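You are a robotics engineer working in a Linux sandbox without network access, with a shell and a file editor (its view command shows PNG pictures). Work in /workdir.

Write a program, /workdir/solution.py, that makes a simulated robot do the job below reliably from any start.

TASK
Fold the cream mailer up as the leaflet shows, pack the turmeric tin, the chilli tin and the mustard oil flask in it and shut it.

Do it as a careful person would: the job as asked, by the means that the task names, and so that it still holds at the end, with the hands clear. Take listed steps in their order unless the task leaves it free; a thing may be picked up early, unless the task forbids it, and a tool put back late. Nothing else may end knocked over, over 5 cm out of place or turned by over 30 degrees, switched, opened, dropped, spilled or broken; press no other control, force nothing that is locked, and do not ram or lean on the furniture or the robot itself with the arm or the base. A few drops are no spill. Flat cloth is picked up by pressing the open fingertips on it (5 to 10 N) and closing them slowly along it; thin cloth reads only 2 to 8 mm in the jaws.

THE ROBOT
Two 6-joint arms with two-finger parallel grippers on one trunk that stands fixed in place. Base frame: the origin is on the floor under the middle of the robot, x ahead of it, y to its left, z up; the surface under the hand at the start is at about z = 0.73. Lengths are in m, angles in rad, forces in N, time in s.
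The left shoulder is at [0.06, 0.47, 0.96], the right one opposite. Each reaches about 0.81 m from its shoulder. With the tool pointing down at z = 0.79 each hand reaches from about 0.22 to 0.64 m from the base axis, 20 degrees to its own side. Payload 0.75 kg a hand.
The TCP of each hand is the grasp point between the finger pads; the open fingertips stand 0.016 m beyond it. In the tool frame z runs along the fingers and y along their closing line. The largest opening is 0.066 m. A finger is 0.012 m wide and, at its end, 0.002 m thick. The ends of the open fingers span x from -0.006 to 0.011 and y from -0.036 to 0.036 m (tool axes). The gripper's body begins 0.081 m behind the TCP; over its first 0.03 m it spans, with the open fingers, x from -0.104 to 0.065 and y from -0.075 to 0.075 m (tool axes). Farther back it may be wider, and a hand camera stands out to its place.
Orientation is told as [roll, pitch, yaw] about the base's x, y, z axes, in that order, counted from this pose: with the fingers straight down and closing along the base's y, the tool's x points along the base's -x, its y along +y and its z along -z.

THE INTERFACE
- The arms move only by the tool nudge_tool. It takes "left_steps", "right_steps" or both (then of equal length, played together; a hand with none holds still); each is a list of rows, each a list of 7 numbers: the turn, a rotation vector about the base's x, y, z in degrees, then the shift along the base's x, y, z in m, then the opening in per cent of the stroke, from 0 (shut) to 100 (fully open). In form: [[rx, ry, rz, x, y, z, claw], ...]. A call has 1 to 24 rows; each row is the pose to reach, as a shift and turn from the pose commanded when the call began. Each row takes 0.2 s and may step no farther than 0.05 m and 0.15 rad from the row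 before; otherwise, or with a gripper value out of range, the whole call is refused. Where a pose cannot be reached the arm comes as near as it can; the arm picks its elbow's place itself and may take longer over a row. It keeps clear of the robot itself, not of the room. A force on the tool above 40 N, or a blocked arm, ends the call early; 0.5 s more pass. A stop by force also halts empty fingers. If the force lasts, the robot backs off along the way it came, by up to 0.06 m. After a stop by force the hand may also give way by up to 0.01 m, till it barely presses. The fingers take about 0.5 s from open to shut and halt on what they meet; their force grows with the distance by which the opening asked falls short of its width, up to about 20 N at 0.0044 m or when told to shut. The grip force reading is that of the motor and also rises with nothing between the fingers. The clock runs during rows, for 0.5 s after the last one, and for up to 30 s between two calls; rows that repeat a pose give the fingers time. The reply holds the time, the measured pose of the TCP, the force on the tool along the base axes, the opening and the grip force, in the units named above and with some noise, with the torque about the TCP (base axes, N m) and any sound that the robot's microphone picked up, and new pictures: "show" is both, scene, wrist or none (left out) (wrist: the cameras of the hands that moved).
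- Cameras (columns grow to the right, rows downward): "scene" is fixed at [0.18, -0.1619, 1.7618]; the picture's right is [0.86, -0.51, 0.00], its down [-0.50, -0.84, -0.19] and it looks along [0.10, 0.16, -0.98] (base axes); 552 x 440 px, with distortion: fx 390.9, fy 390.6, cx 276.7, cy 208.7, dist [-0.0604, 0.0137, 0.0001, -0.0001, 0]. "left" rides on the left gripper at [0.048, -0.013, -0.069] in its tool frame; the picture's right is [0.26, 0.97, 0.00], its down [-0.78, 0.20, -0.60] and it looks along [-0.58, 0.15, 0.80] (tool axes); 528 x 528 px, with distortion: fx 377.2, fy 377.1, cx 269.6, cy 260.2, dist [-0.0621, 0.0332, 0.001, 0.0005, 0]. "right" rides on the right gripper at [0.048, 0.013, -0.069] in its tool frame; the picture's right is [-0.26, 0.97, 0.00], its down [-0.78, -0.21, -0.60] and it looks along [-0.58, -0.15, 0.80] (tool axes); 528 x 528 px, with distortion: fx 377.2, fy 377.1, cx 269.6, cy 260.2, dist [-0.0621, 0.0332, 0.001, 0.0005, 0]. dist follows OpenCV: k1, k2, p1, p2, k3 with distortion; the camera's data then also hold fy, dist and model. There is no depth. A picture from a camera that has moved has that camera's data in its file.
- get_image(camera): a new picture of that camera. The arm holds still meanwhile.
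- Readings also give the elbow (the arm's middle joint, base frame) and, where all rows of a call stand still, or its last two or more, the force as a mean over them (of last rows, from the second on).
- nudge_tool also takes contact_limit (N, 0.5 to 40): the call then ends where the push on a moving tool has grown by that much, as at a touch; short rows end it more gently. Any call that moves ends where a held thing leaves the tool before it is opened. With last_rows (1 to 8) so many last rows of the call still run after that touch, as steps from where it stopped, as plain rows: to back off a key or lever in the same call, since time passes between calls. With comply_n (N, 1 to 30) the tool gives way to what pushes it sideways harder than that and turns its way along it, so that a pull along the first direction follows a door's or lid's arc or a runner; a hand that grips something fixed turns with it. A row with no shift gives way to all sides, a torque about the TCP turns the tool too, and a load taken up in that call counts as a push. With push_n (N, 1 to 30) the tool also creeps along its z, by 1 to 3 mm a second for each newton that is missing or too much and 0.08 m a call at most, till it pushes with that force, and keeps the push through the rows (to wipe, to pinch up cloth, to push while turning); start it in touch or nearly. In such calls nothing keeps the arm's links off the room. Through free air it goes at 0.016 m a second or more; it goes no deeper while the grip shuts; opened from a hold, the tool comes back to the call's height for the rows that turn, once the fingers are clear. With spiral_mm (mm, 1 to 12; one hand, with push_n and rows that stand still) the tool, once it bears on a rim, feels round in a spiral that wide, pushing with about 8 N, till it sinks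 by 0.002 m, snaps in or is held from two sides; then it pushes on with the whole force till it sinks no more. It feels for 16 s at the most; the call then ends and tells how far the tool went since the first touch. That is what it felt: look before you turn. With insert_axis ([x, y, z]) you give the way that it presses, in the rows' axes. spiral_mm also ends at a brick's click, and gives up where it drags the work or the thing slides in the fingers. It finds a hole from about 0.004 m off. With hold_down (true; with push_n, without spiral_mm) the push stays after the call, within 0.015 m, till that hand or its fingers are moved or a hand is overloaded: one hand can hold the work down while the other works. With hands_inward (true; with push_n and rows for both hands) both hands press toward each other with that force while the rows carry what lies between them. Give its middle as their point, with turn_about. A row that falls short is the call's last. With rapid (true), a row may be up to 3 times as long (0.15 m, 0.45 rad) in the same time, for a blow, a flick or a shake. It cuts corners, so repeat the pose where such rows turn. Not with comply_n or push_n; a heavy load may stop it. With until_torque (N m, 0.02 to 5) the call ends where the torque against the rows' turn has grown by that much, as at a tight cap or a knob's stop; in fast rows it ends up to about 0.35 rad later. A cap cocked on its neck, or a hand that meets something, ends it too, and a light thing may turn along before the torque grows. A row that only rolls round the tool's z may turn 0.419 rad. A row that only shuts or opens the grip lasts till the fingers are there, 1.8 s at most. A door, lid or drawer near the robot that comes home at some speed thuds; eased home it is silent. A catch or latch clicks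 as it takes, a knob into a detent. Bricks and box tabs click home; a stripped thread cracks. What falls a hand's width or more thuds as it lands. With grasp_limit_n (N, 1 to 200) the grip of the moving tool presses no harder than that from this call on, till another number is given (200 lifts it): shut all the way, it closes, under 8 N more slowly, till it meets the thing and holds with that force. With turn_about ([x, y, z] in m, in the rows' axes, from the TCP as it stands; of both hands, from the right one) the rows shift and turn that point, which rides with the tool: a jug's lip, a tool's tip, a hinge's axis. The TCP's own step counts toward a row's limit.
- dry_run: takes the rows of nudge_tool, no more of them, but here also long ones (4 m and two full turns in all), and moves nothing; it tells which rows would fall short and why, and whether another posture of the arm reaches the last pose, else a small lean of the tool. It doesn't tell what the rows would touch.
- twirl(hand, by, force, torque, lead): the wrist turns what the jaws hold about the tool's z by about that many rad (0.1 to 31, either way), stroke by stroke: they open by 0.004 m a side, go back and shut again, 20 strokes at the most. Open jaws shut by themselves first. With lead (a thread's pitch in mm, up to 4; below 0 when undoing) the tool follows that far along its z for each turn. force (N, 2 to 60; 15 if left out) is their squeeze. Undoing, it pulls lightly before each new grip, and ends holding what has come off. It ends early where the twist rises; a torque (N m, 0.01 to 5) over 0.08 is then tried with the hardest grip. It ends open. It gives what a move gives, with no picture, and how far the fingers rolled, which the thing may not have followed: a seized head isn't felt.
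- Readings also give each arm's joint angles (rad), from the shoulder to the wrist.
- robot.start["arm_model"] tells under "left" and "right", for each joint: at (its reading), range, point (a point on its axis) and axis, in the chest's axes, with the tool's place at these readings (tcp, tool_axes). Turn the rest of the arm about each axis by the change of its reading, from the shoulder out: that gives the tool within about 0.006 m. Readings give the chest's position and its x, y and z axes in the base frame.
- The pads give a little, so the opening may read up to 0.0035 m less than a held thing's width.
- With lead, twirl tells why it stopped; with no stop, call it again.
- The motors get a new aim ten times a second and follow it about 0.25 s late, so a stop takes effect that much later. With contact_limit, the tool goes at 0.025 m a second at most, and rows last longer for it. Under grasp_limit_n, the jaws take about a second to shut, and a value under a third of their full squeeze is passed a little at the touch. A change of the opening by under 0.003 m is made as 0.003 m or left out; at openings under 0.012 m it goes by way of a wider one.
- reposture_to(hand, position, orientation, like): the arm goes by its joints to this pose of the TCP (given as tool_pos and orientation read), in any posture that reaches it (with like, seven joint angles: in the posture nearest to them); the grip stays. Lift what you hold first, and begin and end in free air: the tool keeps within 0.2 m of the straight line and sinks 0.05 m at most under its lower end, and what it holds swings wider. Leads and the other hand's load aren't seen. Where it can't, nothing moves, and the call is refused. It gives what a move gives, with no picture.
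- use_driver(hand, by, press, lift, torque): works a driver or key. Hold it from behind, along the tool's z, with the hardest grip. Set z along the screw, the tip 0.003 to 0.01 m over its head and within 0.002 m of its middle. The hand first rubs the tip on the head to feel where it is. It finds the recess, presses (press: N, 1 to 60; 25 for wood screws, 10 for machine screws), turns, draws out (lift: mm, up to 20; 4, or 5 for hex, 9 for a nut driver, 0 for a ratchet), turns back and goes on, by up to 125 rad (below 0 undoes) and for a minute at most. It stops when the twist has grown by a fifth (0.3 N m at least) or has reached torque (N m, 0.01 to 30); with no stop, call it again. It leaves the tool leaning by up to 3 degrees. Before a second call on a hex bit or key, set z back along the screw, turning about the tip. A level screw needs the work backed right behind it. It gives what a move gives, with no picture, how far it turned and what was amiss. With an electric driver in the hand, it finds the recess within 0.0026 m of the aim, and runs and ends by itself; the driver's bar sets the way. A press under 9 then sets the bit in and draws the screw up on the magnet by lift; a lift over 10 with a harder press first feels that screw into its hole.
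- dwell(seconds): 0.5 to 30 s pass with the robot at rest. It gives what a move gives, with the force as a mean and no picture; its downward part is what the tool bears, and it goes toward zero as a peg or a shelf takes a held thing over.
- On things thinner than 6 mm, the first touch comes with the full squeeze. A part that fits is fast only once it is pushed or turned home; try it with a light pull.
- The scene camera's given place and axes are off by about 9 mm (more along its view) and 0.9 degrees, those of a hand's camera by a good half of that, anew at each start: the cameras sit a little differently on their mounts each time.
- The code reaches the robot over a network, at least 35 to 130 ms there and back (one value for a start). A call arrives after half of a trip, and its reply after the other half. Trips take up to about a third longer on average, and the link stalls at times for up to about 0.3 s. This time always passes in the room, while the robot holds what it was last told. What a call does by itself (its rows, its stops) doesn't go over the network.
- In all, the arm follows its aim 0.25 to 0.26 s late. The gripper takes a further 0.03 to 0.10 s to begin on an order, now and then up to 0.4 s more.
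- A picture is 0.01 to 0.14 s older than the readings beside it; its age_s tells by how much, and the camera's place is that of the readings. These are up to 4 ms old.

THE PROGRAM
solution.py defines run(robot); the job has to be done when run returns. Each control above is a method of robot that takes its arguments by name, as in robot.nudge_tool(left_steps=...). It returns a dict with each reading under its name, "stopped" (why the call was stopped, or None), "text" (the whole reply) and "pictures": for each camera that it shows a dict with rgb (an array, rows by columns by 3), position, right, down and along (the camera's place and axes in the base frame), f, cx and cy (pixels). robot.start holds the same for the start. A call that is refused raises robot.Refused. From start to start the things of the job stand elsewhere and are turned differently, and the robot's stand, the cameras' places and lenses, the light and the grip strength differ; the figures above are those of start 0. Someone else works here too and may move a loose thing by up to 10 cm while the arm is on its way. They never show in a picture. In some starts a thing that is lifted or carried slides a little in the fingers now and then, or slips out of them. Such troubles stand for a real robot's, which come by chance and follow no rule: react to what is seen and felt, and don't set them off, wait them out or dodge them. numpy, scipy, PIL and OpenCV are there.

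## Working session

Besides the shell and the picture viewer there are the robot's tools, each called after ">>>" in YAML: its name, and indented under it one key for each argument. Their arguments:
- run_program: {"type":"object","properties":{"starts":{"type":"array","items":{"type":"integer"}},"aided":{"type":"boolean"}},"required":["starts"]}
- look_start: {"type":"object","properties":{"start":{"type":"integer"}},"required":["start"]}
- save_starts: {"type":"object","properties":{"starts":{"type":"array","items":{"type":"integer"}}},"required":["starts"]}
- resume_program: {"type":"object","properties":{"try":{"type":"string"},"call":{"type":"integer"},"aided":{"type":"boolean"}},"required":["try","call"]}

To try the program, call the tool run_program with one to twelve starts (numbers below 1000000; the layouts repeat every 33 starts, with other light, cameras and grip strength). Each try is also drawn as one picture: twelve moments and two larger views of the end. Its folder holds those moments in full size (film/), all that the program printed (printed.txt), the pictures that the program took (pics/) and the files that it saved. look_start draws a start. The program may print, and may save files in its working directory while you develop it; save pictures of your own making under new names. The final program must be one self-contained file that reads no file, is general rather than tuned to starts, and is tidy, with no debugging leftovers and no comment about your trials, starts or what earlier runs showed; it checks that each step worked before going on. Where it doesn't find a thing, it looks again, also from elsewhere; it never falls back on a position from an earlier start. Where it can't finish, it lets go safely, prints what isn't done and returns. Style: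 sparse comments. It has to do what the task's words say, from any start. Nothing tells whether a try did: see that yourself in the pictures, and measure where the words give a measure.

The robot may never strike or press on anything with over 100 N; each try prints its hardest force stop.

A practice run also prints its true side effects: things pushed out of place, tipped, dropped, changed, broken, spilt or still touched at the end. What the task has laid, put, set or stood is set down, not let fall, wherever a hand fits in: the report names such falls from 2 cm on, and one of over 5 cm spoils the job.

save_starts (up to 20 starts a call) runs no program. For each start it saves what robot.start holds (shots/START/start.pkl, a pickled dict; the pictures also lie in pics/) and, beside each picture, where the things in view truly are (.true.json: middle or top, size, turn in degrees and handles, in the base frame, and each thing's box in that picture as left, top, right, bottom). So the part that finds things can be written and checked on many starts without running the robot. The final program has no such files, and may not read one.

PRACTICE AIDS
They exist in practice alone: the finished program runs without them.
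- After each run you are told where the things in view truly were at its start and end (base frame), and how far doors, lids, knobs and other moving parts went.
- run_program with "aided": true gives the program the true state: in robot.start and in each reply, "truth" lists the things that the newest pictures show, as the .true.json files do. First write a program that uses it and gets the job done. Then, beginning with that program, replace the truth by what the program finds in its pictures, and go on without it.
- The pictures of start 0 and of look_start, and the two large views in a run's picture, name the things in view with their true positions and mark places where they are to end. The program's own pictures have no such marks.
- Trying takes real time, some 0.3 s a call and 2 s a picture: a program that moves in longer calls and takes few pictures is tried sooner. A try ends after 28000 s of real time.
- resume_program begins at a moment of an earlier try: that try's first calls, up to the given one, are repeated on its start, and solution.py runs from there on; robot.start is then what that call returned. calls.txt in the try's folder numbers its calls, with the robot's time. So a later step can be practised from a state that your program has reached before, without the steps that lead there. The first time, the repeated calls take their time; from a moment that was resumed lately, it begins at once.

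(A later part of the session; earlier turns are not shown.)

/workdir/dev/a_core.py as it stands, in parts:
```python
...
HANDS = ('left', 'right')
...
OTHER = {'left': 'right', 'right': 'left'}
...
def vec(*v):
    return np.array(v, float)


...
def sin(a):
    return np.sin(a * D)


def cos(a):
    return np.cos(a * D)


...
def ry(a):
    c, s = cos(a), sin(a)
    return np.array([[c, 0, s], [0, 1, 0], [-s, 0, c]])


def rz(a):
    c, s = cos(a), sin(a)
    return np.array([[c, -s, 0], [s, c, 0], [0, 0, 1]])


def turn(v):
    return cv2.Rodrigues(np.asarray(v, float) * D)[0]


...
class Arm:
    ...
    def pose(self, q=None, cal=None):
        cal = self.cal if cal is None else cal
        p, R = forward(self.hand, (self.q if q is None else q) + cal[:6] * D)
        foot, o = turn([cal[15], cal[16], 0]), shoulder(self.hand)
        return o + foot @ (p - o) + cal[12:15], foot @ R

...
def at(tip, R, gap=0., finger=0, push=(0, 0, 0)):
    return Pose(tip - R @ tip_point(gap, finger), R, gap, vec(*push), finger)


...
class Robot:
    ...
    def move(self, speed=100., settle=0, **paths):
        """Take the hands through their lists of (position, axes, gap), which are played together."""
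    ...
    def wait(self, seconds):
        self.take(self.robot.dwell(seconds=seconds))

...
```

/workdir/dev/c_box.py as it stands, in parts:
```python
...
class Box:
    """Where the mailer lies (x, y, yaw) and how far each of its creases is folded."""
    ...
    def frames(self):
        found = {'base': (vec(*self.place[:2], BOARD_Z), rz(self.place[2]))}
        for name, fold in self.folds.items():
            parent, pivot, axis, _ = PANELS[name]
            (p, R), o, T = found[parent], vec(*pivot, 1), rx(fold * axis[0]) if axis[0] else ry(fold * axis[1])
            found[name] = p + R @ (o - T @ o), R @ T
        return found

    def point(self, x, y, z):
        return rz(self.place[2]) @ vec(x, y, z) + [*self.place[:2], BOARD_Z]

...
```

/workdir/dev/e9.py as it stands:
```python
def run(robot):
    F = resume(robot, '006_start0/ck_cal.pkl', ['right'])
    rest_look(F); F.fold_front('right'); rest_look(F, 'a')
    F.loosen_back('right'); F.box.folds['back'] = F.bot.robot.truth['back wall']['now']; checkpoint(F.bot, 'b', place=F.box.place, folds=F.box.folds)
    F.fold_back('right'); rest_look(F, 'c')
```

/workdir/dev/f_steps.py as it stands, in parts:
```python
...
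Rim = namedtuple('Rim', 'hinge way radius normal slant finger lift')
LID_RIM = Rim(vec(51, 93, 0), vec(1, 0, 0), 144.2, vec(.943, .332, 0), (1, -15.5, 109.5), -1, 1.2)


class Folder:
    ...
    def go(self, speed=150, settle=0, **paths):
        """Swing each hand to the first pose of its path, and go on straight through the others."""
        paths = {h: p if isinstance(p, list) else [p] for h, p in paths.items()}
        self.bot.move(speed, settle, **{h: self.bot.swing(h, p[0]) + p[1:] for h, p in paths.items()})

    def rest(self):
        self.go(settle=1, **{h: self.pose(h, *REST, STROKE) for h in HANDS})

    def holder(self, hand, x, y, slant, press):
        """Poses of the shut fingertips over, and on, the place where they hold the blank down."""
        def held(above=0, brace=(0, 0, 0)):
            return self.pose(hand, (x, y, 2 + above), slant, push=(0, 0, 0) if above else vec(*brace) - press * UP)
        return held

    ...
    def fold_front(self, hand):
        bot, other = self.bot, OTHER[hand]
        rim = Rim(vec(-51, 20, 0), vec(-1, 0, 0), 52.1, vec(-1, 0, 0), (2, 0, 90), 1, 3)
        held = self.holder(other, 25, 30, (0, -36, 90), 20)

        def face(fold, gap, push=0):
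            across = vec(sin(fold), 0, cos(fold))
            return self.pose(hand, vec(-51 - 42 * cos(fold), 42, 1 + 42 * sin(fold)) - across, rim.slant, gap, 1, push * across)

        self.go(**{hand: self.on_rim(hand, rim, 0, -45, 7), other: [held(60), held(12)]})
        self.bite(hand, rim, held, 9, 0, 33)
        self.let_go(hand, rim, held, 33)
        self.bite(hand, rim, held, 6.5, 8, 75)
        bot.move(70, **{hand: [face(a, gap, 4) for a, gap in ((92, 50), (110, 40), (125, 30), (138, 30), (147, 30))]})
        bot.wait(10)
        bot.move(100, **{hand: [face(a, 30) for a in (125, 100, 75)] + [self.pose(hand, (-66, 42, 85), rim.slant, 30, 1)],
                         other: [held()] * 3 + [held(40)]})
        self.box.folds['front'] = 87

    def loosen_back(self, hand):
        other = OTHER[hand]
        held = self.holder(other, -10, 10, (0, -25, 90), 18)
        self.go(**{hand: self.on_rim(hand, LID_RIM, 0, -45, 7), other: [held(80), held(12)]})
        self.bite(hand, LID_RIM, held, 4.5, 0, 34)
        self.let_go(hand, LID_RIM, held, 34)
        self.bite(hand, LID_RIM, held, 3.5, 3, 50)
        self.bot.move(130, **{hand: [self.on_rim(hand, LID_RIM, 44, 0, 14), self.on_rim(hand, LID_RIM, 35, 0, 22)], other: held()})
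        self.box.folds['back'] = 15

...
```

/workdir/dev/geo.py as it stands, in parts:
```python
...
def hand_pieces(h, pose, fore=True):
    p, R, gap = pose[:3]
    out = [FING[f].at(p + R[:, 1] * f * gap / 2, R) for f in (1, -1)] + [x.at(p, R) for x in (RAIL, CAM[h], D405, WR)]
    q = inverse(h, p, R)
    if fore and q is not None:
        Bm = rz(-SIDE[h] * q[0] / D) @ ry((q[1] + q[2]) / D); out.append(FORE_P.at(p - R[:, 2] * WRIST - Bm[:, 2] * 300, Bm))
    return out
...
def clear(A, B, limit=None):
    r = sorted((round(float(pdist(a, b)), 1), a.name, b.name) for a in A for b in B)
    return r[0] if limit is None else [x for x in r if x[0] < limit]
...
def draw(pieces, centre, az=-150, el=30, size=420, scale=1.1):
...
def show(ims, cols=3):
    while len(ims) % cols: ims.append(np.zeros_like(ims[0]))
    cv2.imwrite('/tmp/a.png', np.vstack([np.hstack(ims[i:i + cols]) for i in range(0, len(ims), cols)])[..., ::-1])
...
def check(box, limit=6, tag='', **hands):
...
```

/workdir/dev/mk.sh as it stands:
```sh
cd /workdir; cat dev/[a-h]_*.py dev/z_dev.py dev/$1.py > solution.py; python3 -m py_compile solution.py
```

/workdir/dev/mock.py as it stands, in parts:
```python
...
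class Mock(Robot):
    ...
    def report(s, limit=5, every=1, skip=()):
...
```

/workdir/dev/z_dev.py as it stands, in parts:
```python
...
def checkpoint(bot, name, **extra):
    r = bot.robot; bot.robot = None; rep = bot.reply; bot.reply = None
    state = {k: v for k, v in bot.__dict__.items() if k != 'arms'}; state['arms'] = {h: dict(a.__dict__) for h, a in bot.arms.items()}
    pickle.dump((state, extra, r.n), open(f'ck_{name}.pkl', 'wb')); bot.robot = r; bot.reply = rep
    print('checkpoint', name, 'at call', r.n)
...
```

>>> resume_program:
  try: "006_start0"
  call: 33
  aided: true

```text
start 0: the program crashed; ended at 81 s after 30 calls; force stops 0; side effects: none; picture: runs/028_start0/film.png
truly, at the start (base frame, m): cream mailer middle [0.348, -0.02, 0.743], turned -90.0 degrees; turmeric tin middle [0.337, 0.279, 0.755], turned 24.0 degrees; cream mailer inside top [0.352, -0.02, 0.744], turned -90.0 degrees; chilli tin middle [0.468, 0.283, 0.755], turned 62.0 degrees; mustard oil flask middle [0.382, -0.343, 0.752], turned 34.0 degrees; cream mailer left inner wall middle [0.348, 0.153, 0.743], turned to -0.0 degrees (shut 90.0, open 0.0); cream mailer left wall top middle [0.348, 0.125, 0.743], turned to -0.0 degrees (shut 90.0, open 0.0); cream mailer left outer wall middle [0.348, 0.097, 0.743], turned to 0.0 degrees (shut 90.0, open 0.0); cream mailer right outer wall middle [0.348, -0.137, 0.743], turned to 0.0 degrees (shut 90.0, open 0.0); cream mailer left front ear middle [0.273, 0.09, 0.743], turned to -0.0 degrees (shut 90.0, open 0.0); cream mailer right wall top middle [0.348, -0.165, 0.743], turned to -0.0 degrees (shut 90.0, open 0.0); cream mailer right front ear middle [0.273, -0.13, 0.743], turned to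 -0.0 degrees (shut 90.0, open 0.0); cream mailer right inner wall middle [0.348, -0.193, 0.743], turned to -0.0 degrees (shut 90.0, open 0.0); cream mailer right back ear middle [0.423, -0.13, 0.743], turned to 0.0 degrees (shut 90.0, open 0.0); cream mailer left back ear middle [0.423, 0.09, 0.743], turned to 0.0 degrees (shut 90.0, open 0.0); cream mailer front wall middle [0.271, -0.02, 0.743], turned to 0.0 degrees (shut 90.0, open 0.0)
truly, at the end (base frame, m): cream mailer middle [0.35, -0.02, 0.743], turned -89.0 degrees; turmeric tin middle [0.337, 0.279, 0.755], turned 24.0 degrees; cream mailer inside top [0.354, -0.019, 0.744], turned -89.0 degrees; chilli tin middle [0.468, 0.283, 0.755], turned 62.0 degrees; mustard oil flask middle [0.382, -0.343, 0.752], turned 34.0 degrees; cream mailer right front ear middle [0.299, -0.131, 0.767], turned to 0.2 degrees (shut 90.0, open 0.0); cream mailer left front ear middle [0.295, 0.09, 0.767], turned to 0.2 degrees (shut 90.0, open 0.0); cream mailer left wall top middle [0.347, 0.126, 0.743], turned to -0.0 degrees (shut 90.0, open 0.0); cream mailer right wall top middle [0.352, -0.165, 0.743], turned to -0.0 degrees (shut 90.0, open 0.0); cream mailer left inner wall middle [0.346, 0.153, 0.743], turned to -0.0 degrees (shut 90.0, open 0.0); cream mailer left outer wall middle [0.347, 0.097, 0.743], turned to 0.0 degrees (shut 90.0, open 0.0); cream mailer right inner wall middle [0.353, -0.192, 0.743], turned to -0.0 degrees (shut 90.0, open 0.0); cream mailer right outer wall middle [0.352, -0.137, 0.743], turned to 0.0 degrees (shut 90.0, open 0.0); cream mailer left back ear middle [0.423, 0.092, 0.743], turned to 0.1 degrees (shut 90.0, open 0.0); cream mailer right back ear middle [0.427, -0.128,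 0.743], turned to 0.1 degrees (shut 90.0, open 0.0); cream mailer front wall middle [0.297, -0.021, 0.769], turned to 86.0 degrees (shut 90.0, open 0.0)
truly, parts that move: cream mailer left inner wall turns from 90 (shut) to 0 (open) degrees: -0 at the start, -0 to -0 on the way, -0 at the end; cream mailer left wall top turns from 90 (shut) to 0 (open) degrees: -0 at the start, -0 to -0 on the way, -0 at the end; cream mailer left outer wall turns from 90 (shut) to 0 (open) degrees: 0 at the start, 0 to 0 on the way, 0 at the end; cream mailer right outer wall turns from 90 (shut) to 0 (open) degrees: 0 at the start, 0 to 0.1 on the way, 0 at the end; cream mailer left front ear turns from 90 (shut) to 0 (open) degrees: -0 at the start, -14.7 to 0.2 on the way, 0.2 at the end; cream mailer right wall top turns from 90 (shut) to 0 (open) degrees: -0 at the start, -0 to -0 on the way, -0 at the end; cream mailer right front ear turns from 90 (shut) to 0 (open) degrees: -0 at the start, -14.7 to 0.2 on the way, 0.2 at the end; cream mailer right inner wall turns from 90 (shut) to 0 (open) degrees: -0 at the start, -0 to -0 on the way, -0 at the end
0,136,169] g66 F[-3,3,1] R [-19,135,171] g66 F[-2,-2,0] [34]
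REST [37] box [0.348, -0.02, 0.743] -90.0 0 {}
fold_front t54 L [24,31,15] g0 F[-3,2,2] R [-112,21,45] g66 F[-1,-4,0]  [39] box [0.348, -0.02, 0.743] -90.0 0 {}
bite t55 L [23,33,5] g0 F[-2,4,28] R [-111,21,0] g66 F[0,0,11]  [41] box [0.348, -0.02, 0.743] -90.0 0 {}
bite t57 L [23,33,6] g0 F[7,3,26] R [-101,21,2] g66 F[-15,-7,0]  [43] box [0.348, -0.02, 0.743] -90.0 0 {'FW': 1.2}
bite t58 L [23,33,5] g0 F[9,1,26] R [-94,21,28] g66 F[-11,-2,1]  [45] box [0.348, -0.02, 0.743] -90.0 0 {'FW': 32.6}
let_go t59 L [23,33,6] g0 F[-7,7,18] R [-113,16,11] g66 F[0,0,2]  [47] box [0.348, -0.02, 0.743] -90.0 0 {'FW': 10.2}
bite t60 L [23,33,6] g0 F[-6,8,18] R [-110,20,0] g66 F[-3,-5,7]  [49] box [0.348, -0.02, 0.743] -90.0 0 {'FW': 10.2}
bite t62 L [23,33,6] g0 F[7,2,24] R [-100,21,0] g66 F[-8,-2,2]  [51] box [0.348, -0.02, 0.743] -90.0 0 {'FW': 10.1}
bite t64 L [24,33,6] g0 F[-5,6,18] R [-61,19,46] g66 F[-5,-6,1]  [53] box [0.348, -0.02, 0.743] -90.0 0 {'FW': 77.8}
fold_front t66 L [25,33,6] g0 F[-2,1,15] R [-14,41,28] g31 F[-5,-6,7]  [55] box [0.35, -0.021, 0.743] -89.0 0 {'FW': 142.3, 'LFE': -6.5, 'RFE': -6.5}
fold_front t77 L [24,32,6] g0 F[-2,3,15] R [-13,41,26] g31 F[-2,-3,5]  [57] box [0.351, -0.021, 0.743] -89.0 0 {'FW': 144.9, 'LFE': -14.7, 'RFE': -14.7}
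fold_front t78 L [27,31,41] g0 F[-1,1,-3] R [-67,42,86] g30 F[1,0,-2]  [59] box [0.35, -0.02, 0.743] -89.0 0 {'FW': 86.0}
rest t81 L [-20,135,169] g66 F[3,-4,-2] R [-20,134,169] g66 F[3,2,0] [60]
REST [63] box [0.35, -0.02, 0.743] -89.0 0 {'FW': 86.0}
Traceback (most recent call last):
  File "solution.py", line 771, in run
    rest_look(F); F.fold_front('right'); rest_look(F, 'a')
                                         ~~~~~~~~~^^^^^^^^
  File "solution.py", line 765, in rest_look
    if name: checkpoint(F.bot, name, place=F.box.place, folds=F.box.folds)
             ~~~~~~~~~~^^^^^^^^^^^^^^^^^^^^^^^^^^^^^^^^^^^^^^^^^^^^^^^^^^^
  File "solution.py", line 731, in checkpoint
    pickle.dump((state, extra, r.n), open(f'ck_{name}.pkl', 'wb')); bot.robot = r; bot.reply = rep
    ~~~~~~~~~~~^^^^^^^^^^^^^^^^^^^^^^^^^^^^^^^^^^^^^^^^^^^^^^^^^^^
_pickle.PicklingError: Can't pickle <class '<run_path>.Pose'>: import of module '<run_path>' failed
```

```bash
cd /workdir; head -c 2600 $(ls -d runs/* | tail -1)/printed.txt
```

```text
rest t51 L [-20,136,169] g66 F[-3,3,1] R [-19,135,171] g66 F[-2,-2,0] [34]
REST [37] box [0.348, -0.02, 0.743] -90.0 0 {}
fold_front t54 L [24,31,15] g0 F[-3,2,2] R [-112,21,45] g66 F[-1,-4,0]  [39] box [0.348, -0.02, 0.743] -90.0 0 {}
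bite t55 L [23,33,5] g0 F[-2,4,28] R [-111,21,0] g66 F[0,0,11]  [41] box [0.348, -0.02, 0.743] -90.0 0 {}
bite t57 L [23,33,6] g0 F[7,3,26] R [-101,21,2] g66 F[-15,-7,0]  [43] box [0.348, -0.02, 0.743] -90.0 0 {'FW': 1.2}
bite t58 L [23,33,5] g0 F[9,1,26] R [-94,21,28] g66 F[-11,-2,1]  [45] box [0.348, -0.02, 0.743] -90.0 0 {'FW': 32.6}
let_go t59 L [23,33,6] g0 F[-7,7,18] R [-113,16,11] g66 F[0,0,2]  [47] box [0.348, -0.02, 0.743] -90.0 0 {'FW': 10.2}
bite t60 L [23,33,6] g0 F[-6,8,18] R [-110,20,0] g66 F[-3,-5,7]  [49] box [0.348, -0.02, 0.743] -90.0 0 {'FW': 10.2}
bite t62 L [23,33,6] g0 F[7,2,24] R [-100,21,0] g66 F[-8,-2,2]  [51] box [0.348, -0.02, 0.743] -90.0 0 {'FW': 10.1}
bite t64 L [24,33,6] g0 F[-5,6,18] R [-61,19,46] g66 F[-5,-6,1]  [53] box [0.348, -0.02, 0.743] -90.0 0 {'FW': 77.8}
fold_front t66 L [25,33,6] g0 F[-2,1,15] R [-14,41,28] g31 F[-5,-6,7]  [55] box [0.35, -0.021, 0.743] -89.0 0 {'FW': 142.3, 'LFE': -6.5, 'RFE': -6.5}
fold_front t77 L [24,32,6] g0 F[-2,3,15] R [-13,41,26] g31 F[-2,-3,5]  [57] box [0.351, -0.021, 0.743] -89.0 0 {'FW': 144.9, 'LFE': -14.7, 'RFE': -14.7}
fold_front t78 L [27,31,41] g0 F[-1,1,-3] R [-67,42,86] g30 F[1,0,-2]  [59] box [0.35, -0.02, 0.743] -89.0 0 {'FW': 86.0}
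rest t81 L [-20,135,169] g66 F[3,-4,-2] R [-20,134,169] g66 F[3,2,0] [60]
REST [63] box [0.35, -0.02, 0.743] -89.0 0 {'FW': 86.0}
Traceback (most recent call last):
  File "solution.py", line 771, in run
    rest_look(F); F.fold_front('right'); rest_look(F, 'a')
                                         ~~~~~~~~~^^^^^^^^
  File "solution.py", line 765, in rest_look
    if name: checkpoint(F.bot, name, place=F.box.place, folds=F.box.folds)
             ~~~~~~~~~~^^^^^^^^^^^^^^^^^^^^^^^^^^^^^^^^^^^^^^^^^^^^^^^^^^^
  File "solution.py", line 731, in checkpoint
    pickle.dump((state, extra, r.n), open(f'ck_{name}.pkl', 'wb')); bot.robot = r; bot.reply = rep
    ~~~~~~~~~~~^^^^^^^^^^^^^^^^^^^^^^^^^^^^^^^^^^^^^^^^^^^^^^^^^^^
_pickle.PicklingError: Can't pickle <class '<run_path>.Pose'>: import of module '<run_path>' failed
```

```bash
cd /workdir/dev && python3 - <<'EOF'
s=open('z_dev.py').read()
s=s.replace("{h: dict(a.__dict__) for h, a in bot.arms.items()}","{h: dict(a.__dict__, command=tuple(a.command[:2])) for h, a in bot.arms.items()}")
open('z_dev.py','w').write(s)
s=open('f_steps.py').read()
s=s.replace("""        bot.move(70, **{hand: [face(a, gap, 4) for a, gap in ((92, 50), (110, 40), (125, 30), (138, 30), (147, 30))]})
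""","""        arc = (92, 50), (110, 40), (125, 30), (138, 30), (148, 30)
        bot.move(70, **{hand: [face(a, gap, 4) for a, gap in arc], other: [held(0, (-3.5 * sin(a), 0, -3)) for a, _ in arc]})
""")
open('f_steps.py','w').write(s)
EOF
sed -i "s/rest_look(F); F.fold_front('right'); rest_look(F, 'a')/TRACE['cams'] = None; F.rest(); F.fold_front('right'); rest_look(F, 'a'); TRACE['cams'] = ['right']/" e9.py; sh mk.sh e9
```

```text
(no output)
```

>>> resume_program:
  try: "006_start0"
  call: 33
  aided: true

```text
start 0: the program ran to its end; ended at 122 s after 52 calls; force stops 0; side effects: none; picture: runs/029_start0/film.png
truly, at the start (base frame, m): cream mailer middle [0.348, -0.02, 0.743], turned -90.0 degrees; turmeric tin middle [0.337, 0.279, 0.755], turned 24.0 degrees; cream mailer inside top [0.352, -0.02, 0.744], turned -90.0 degrees; chilli tin middle [0.468, 0.283, 0.755], turned 62.0 degrees; mustard oil flask middle [0.382, -0.343, 0.752], turned 34.0 degrees; cream mailer left inner wall middle [0.348, 0.153, 0.743], turned to -0.0 degrees (shut 90.0, open 0.0); cream mailer left wall top middle [0.348, 0.125, 0.743], turned to -0.0 degrees (shut 90.0, open 0.0); cream mailer left outer wall middle [0.348, 0.097, 0.743], turned to 0.0 degrees (shut 90.0, open 0.0); cream mailer right outer wall middle [0.348, -0.137, 0.743], turned to 0.0 degrees (shut 90.0, open 0.0); cream mailer left front ear middle [0.273, 0.09, 0.743], turned to -0.0 degrees (shut 90.0, open 0.0); cream mailer right wall top middle [0.348, -0.165, 0.743], turned to -0.0 degrees (shut 90.0, open 0.0); cream mailer right front ear middle [0.273, -0.13, 0.743], turned to -0.0 degrees (shut 90.0, open 0.0); cream mailer right inner wall middle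 [0.348, -0.193, 0.743], turned to -0.0 degrees (shut 90.0, open 0.0); cream mailer right back ear middle [0.423, -0.13, 0.743], turned to 0.0 degrees (shut 90.0, open 0.0); cream mailer left back ear middle [0.423, 0.09, 0.743], turned to 0.0 degrees (shut 90.0, open 0.0); cream mailer front wall middle [0.271, -0.02, 0.743], turned to 0.0 degrees (shut 90.0, open 0.0)
truly, at the end (base frame, m): cream mailer middle [0.337, -0.015, 0.743], turned -94.0 degrees; turmeric tin middle [0.337, 0.28, 0.755], turned 24.0 degrees; cream mailer inside top [0.341, -0.015, 0.744], turned -94.0 degrees; chilli tin middle [0.468, 0.283, 0.755], turned 62.0 degrees; mustard oil flask middle [0.382, -0.343, 0.752], turned 34.0 degrees; cream mailer right lid wing middle [0.389, -0.12, 0.846], turned to 1.5 degrees (shut 90.0, open 0.0); cream mailer left lid wing middle [0.402, 0.083, 0.846], turned to 0.5 degrees (shut 90.0, open 0.0); cream mailer left front ear middle [0.288, 0.099, 0.767], turned to -9.4 degrees (shut 90.0, open 0.0); cream mailer tuck flap middle [0.396, -0.019, 0.917], turned to 0.0 degrees (shut 90.0, open 0.0); cream mailer right back ear middle [0.385, -0.129, 0.767], turned to -1.3 degrees (shut 90.0, open 0.0); cream mailer right front ear middle [0.274, -0.121, 0.767], turned to -9.4 degrees (shut 90.0, open 0.0); cream mailer left back ear middle [0.399, 0.092, 0.767], turned to -1.2 degrees (shut 90.0, open 0.0); cream mailer left wall top middle [0.346, 0.13, 0.743], turned to 1.1 degrees (shut 90.0, open 0.0); cream mailer lid middle [0.396, -0.019, 0.844], turned to 9.3 degrees (shut 90.0, open 0.0); cream mailer right wall top middle [0.327, -0.16, 0.743], turned to -0.0 degrees (shut 90.0, open 0.0); cream mailer right inner wall middle [0.325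, -0.187, 0.743], turned to -0.0 degrees (shut 90.0, open 0.0)
truly, parts that move: cream mailer left inner wall turns from 90 (shut) to 0 (open) degrees: -0 at the start, -0 to 0.1 on the way, 0.1 at the end; cream mailer left wall top turns from 90 (shut) to 0 (open) degrees: -0 at the start, -0 to 1.2 on the way, 1.1 at the end; cream mailer left outer wall turns from 90 (shut) to 0 (open) degrees: 0 at the start, -0.1 to 0.1 on the way, -0 at the end; cream mailer right outer wall turns from 90 (shut) to 0 (open) degrees: 0 at the start, 0 to 0.1 on the way, 0 at the end; cream mailer left front ear turns from 90 (shut) to 0 (open) degrees: -0 at the start, -24.2 to -0 on the way, -9.4 at the end; cream mailer right wall top turns from 90 (shut) to 0 (open) degrees: -0 at the start, -0 to -0 on the way, -0 at the end; cream mailer right front ear turns from 90 (shut) to 0 (open) degrees: -0 at the start, -24.2 to -0 on the way, -9.4 at the end; cream mailer right inner wall turns from 90 (shut) to 0 (open) degrees: -0 at the start, -0 to -0 on the way, -0 at the end
': -9.4}
bite t87 L [-12,13,5] g0 F[-7,8,20] R [162,87,75] g66 F[6,4,-1]  [57] box [0.349, -0.02, 0.743] -90.0 0 {'FW': 87.6, 'LFE': -9.4, 'L': 2.2, 'RFE': -9.4, 'RLW': 0.6}
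let_go t89 L [-12,13,5] g0 F[1,0,27] R [208,95,25] g66 F[-6,-4,1]  [59] box [0.349, -0.02, 0.743] -90.0 0 {'FW': 87.6, 'LFE': -9.4, 'L': 2.2, 'RFE': -9.4, 'RLW': 0.6}
bite t90 L [-12,13,5] g0 F[2,1,23] R [201,95,2] g65 F[-1,-1,13]  [61] box [0.349, -0.02, 0.743] -90.0 0 {'FW': 87.6, 'LFE': -9.4, 'L': 2.2, 'RFE': -9.4, 'RLW': 0.6}
bite t91 L [-12,13,5] g0 F[-7,7,21] R [197,93,2] g66 F[9,1,4]  [63] box [0.349, -0.02, 0.743] -90.0 0 {'FW': 87.6, 'LFE': -9.4, 'L': 2.2, 'RFE': -9.4, 'RLW': 0.6}
bite t94 L [-12,13,5] g0 F[-2,3,24] R [142,93,107] g66 F[6,2,-1]  [65] box [0.349, -0.02, 0.743] -90.0 0 {'BW': 34.4, 'FW': 87.6, 'LFE': -9.4, 'L': 25.6, 'RLW': 7.7}
loosen_bac t95 L [-12,13,5] g0 F[-1,3,22] R [189,99,85] g66 F[-5,-3,0]  [67] box [0.349, -0.02, 0.743] -90.0 0 {'BW': 7.6, 'FW': 87.6, 'LFE': -9.4, 'L': 5.4}
checkpoint b at call 67
fold_back t98 L [-11,139,31] g0 F[-3,3,2] R [206,97,13] g66 F[-1,0,1]  [69] box [0.348, -0.017, 0.75] -90.0 8 {'BW': 8.3, 'FW': 87.6, 'LFE': -9.4, 'L': 5.6}
fold_back t99 L [-11,140,6] g0 F[-2,0,30] R [191,89,10] g66 F[3,2,-2]  [71] box [0.347, -0.017, 0.743] -90.0 0 {'BW': 6.8, 'FW': 87.5, 'LFE': -9.4, 'LWT': 1.2, 'L': 5.6}
fold_back t104 L [-11,139,6] g0 F[-2,0,30] R [-39,99,80] g66 F[2,0,3]  [73] box [0.338, -0.018, 0.743] -94.0 0 {'LBE': -0.8, 'LFE': -9.4, 'LWT': 1.1, 'RFE': -9.4, 'RLW': 4.2}
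fold_back t105 L [-11,140,6] g0 F[-2,-1,32] R [-48,100,57] g66 F[2,0,4]  [75] box [0.338, -0.018, 0.743] -94.0 0 {'LBE': -0.9, 'LFE': -9.4, 'LWT': 1.1, 'RFE': -9.4, 'RLW': 5.7}
fold_back t116 L [-11,140,6] g0 F[-1,-2,32] R [-49,100,54] g66 F[0,0,1]  [77] box [0.338, -0.017, 0.743] -94.0 0 {'LBE': -2.2, 'LFE': -9.4, 'LWT': 1.1, 'RFE': -9.4, 'RLW': 6.0}
fold_back t119 L [-11,140,6] g0 F[-1,-2,31] R [88,97,214] g66 F[0,1,-2]  [79] box [0.338, -0.017, 0.743] -94.0 0 {'BW': 82.0, 'FW': 87.5, 'LBE': -1.2, 'LFE': -9.4, 'LWT': 1.1, 'L': 9.8, 'RLW': 1.5}
fold_back t120 L [-10,139,60] g0 F[-1,1,-4] R [51,187,201] g66 F[4,3,1]  [81] box [0.337, -0.015, 0.743] -94.0 0 {'BW': 80.7, 'FW': 87.5, 'LBE': -1.2, 'LFE': -9.4, 'LWT': 1.1, 'L': 9.3, 'RLW': 1.5}
rest t122 L [-20,136,169] g66 F[0,0,-3] R [-19,136,170] g66 F[3,1,-1] [82]
REST [85] box [0.337, -0.015, 0.743] -94.0 0 {'LBE': -1.2, 'LFE': -9.4, 'LWT': 1.1, 'L': 9.3, 'RBE': -1.3, 'RFE': -9.4, 'RLW': 1.5}
checkpoint c at call 85
```

```bash
cd /workdir/dev && grep checkpoint ../runs/029_start0/printed.txt; python3 - <<'EOF'
s=open('f_steps.py').read()
a=s.index("    def loosen_back(self")
s=s[:a]+'''    def about(self, pose, hinge, axis, angle):
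        o, R = self.box.point(*hinge), turn(rz(self.box.place[2]) @ axis * angle)
        return pose._replace(p=o + R @ (pose.p - o), R=R @ pose.R)

    def crease_back(self, hand):
        """Tilt the base up by the front wall while the other hand holds the back wall down; laid flat again, it lifts the lid."""
        bot, other, front = self.bot, OTHER[hand], self.box.folds['front']
        held = self.holder(other, 82, 55, (-17, -26, 90), 12)

        def grip(gap, back=0):
            tip = vec(-51 - 30 * cos(front), 52 + back, 31 + back)
            return self.about(self.pose(hand, tip, (0, -42, 90), gap), (tip[0], 0, 31), vec(0, 1, 0), front - 90)

        def tilted(angle):
            return self.about(grip(0), (51, 0, 1), vec(0, 1, 0), angle)

        self.go(**{hand: [grip(30, 60), grip(30, 25), grip(30)], other: [held(70), held(10), held()]})
        bot.move(40, 1, **{hand: grip(0)})
        bot.move(130, **{hand: [tilted(a) for a in np.linspace(0, 76, 7)[1:]]})
        bot.wait(2)
        bot.move(150, **{hand: [tilted(a) for a in (62, 48, 35)]})
        self.go(**{other: [held(40), self.pose(other, (110, 150, 130), (-10, -26, 95))]})
        bot.move(130, **{hand: [tilted(a) for a in (24, 12, 0)]})
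        self.box.folds['back'] = 31
        return grip

    def fold_back(self, hand, grip):
        bot, other, now = self.bot, OTHER[hand], self.box.folds['back']
        held = self.holder(other, -12, 154, (0, -31, 90), 18)

        def edge(fold, lip, out=0):
            back = np.interp(fold, (30, 85), (10, 20))
            tip = vec(53 + out + 142 * cos(fold) + lip * np.tan((20 - back) * D), 100 + lip / 3, 1 + 142 * sin(fold) - lip)
            return self.pose(hand, tip, (-back + 6, -20, np.interp(fold, (50, 85), (108, 90))))

        def behind(fold, r, y, back, push=0):
            across = vec(-sin(fold), 0, cos(fold))
            return self.pose(hand, vec(51 + r * cos(fold), y, 1 + r * sin(fold)) - 2 * across, (-back, -22, 90), push=push * across)

        self.go(**{hand: [edge(now, -25, 30), edge(now, 26, 12)]})
        bot.move(100, **{other: [grip(30), grip(30), grip(30, 45), held(60), held(8), held()], hand: edge(now, 26, 3)})
        arc = [(92, 130, 95, 20), (100, 128, 50, 20), (108, 122, 0, 18), (118, 100, -35, 18), (128, 62, -45, 18), (136, 45, -45, 14)]
        bot.move(130, **{hand: [edge(a, np.interp(a, (now, 80), (26, 12))) for a in np.linspace(now, 80, 5)[1:]]
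                         + [behind(*a) for a in arc]})
        bot.move(50, **{hand: behind(147, 42, -45, 10, 4)})
        bot.wait(10)
        bot.move(150, **{hand: [behind(*a) for a in arc[:2:-1]] + [behind(85, 130, 20, 22), behind(83, 215, 40, 15)]})
        self.box.folds['back'] = 87
        bot.move(150, **{hand: self.pose(hand, (30, 140, 225), (0, -25, 90)), other: held(60)})
'''
s=s.replace("\nLID_RIM = Rim(vec(51, 93, 0), vec(1, 0, 0), 144.2, vec(.943, .332, 0), (1, -15.5, 109.5), -1, 1.2)","")
open('f_steps.py','w').write(s)
EOF
cat > /tmp/p3.py <<'EOF'
for f in ('lib','geo','mock'): exec(open(f'/workdir/dev/{f}.py').read())
for pl in ((348,-20,0),(398,-20,0),(398,-120,0)):
  print(pl)
  box=Box(pl); bot=Mock(box); F=Folder(bot,box); box.folds['front']=87
  F.rest(); bot.log=[]
  try:
    g=F.crease_back('left'); L=list(bot.log); bot.report()
    F.fold_back('right',g); F.rest(); L2=list(bot.log); bot.report()
  except Trouble as e: print(e, bot.n)
  if pl[0]==348:
    # tilted base against the holder
    e=[x for x in L if x[0]==4][-1]
    o=box.point(51,0,1); R=ry(76)
    P=[PANEL_P[k].at(o+R@(f[0]-o),R@f[1]) for k,f in mk(pl,FW=87,BW=76).frames().items()]
    for h in HANDS: print(h, clear(hand_pieces(h,e[1][h]),P,15))
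    ims=[draw(P+sum((hand_pieces(h,p) for h,p in e[1].items()),[]),box.point(30,0,60),az=a) for a in (-150,-90,160)]
    for fold,r,y,back in [(92, 130, 95, 20), (100, 128, 50, 20), (108, 122, 0, 18), (118, 100, -35, 18), (128, 62, -45, 18), (136, 45, -45, 14),(147,42,-45,10)]:
        d=max(0,(r-52)/r*15); b=mk(pl,FW=87,BW=fold-d*(r-52)/r,L=d); across = vec(-sin(fold), 0, cos(fold))
        ps=check(b,10,fold,left=b.pose('left',(-12,154,2),(0,-31,90)),right=b.pose('right', vec(51 + r * cos(fold), y, 1 + r * sin(fold)) - 2 * across, (-back, -22, 90)))
        if fold in(92,118,147): ims.append(draw(ps,box.point(30,0,60),az=-120))
    show(ims)
EOF
python3 /tmp/p3.py
```

```text
checkpoint a at call 49
checkpoint b at call 67
checkpoint c at call 85
(348, -20, 0)
  JUMP 4 left [-0.05 -0.   -0.06 -0.27  0.09  0.31]
3 crease_back (2) q5 0.40 q6 1.84 -1 L:f+1/front@1; -1 L:f-1/front@1; 0 L:f+1/left front ear@1; 0 L:f-1/left front ear@1
4 crease_back (12) q5 0.49 q6 2.46 -4 L:f+1/front@0; 3 L:f+1/left front ear@0; 4 L:f-1/front@0
7 crease_back (6) q5 0.40 q6 1.87 -4 L:f+1/front@4; -1 L:f-1/front@5; 0 L:f+1/left front ear@5; 0 L:f-1/left front ear@5
time 18.9 calls 7
8 fold_back (6) q5 0.40 q6 2.33 -1 L:f+1/front@0; -1 L:f-1/front@0; 0 L:f+1/left front ear@0; 0 L:f-1/left front ear@0
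9 fold_back (14) q5 0.40 q6 2.23 4 R:f-1/right wing@0
10 fold_back (20) q5 0.44 q6 2.25 -3 R:f-1/right wing@0; 2 R:f+1/right wing@0
time 46.1 calls 14
left [(-0.7, 'f+1', 'front'), (-0.7, 'f-1', 'front'), (0.5, 'f+1', 'left front ear'), (0.5, 'f-1', 'left front ear')]
right [(-10.3, 'rail', 'right front ear'), (-6.7, 'rail', 'front'), (-0.7, 'f+1', 'back'), (-0.5, 'f-1', 'back'), (3.9, 'rail', 'right outer'), (5.1, 'wrist', 'right front ear'), (6.5, 'rail', 'base'), (7.3, 'wrist', 'front'), (8.4, 'f+1', 'lid'), (9.1, 'f+1', 'right wing'), (11.1, 'f+1', 'right back ear'), (12.0, 'rail', 'right top'), (12.7, 'f-1', 'right back ear'), (13.4, 'rail', 'right inner')]
92 L[2.1 1.2 0.4 1.1] R[1.4 0.5 1.3 2. ] -1 R:f-1/right wing; 1 R:f+1/right wing; 8 R:f+1/lid; 8 R:f-1/lid
100 L[2.1 1.2 0.4 1.1] R[1.3 0.5 1.3 2.1] -1 R:f-1/lid; 0 R:f+1/lid; 3 R:f-1/tuck; 5 R:f-1/right wing
108 L[2.1 1.2 0.4 1.1] R[1.2 0.5 1.2 2.2] -0 R:f-1/lid; 0 R:f+1/lid; 6 R:f-1/tuck; 8 R:rail/tuck
118 L[2.1 1.2 0.4 1.1] R[1.1 0.5 1.2 2.2] -0 R:f-1/lid; 0 R:f+1/lid; 6 R:rail/tuck
128 L[2.1 1.2 0.4 1.1] R[1.  0.5 1.2 2.2] -0 R:f-1/lid; -0 R:f+1/lid; 6 R:f+1/back; 6 R:f-1/back
136 L[2.1 1.2 0.4 1.1] R[1.1 0.5 1.1 2.2] -0 R:f-1/back; -0 R:f+1/back; 2 R:f-1/lid; 5 R:f+1/lid
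147 L[2.1 1.2 0.4 1.1] R[1.2 0.5 0.9 2.2] -0 R:f+1/back; -0 R:f-1/back; 4 R:f-1/lid; 8 R:f+1/lid
(398, -20, 0)
the left hand cannot reach its place 4
(398, -120, 0)
the left hand cannot reach its place 4
```

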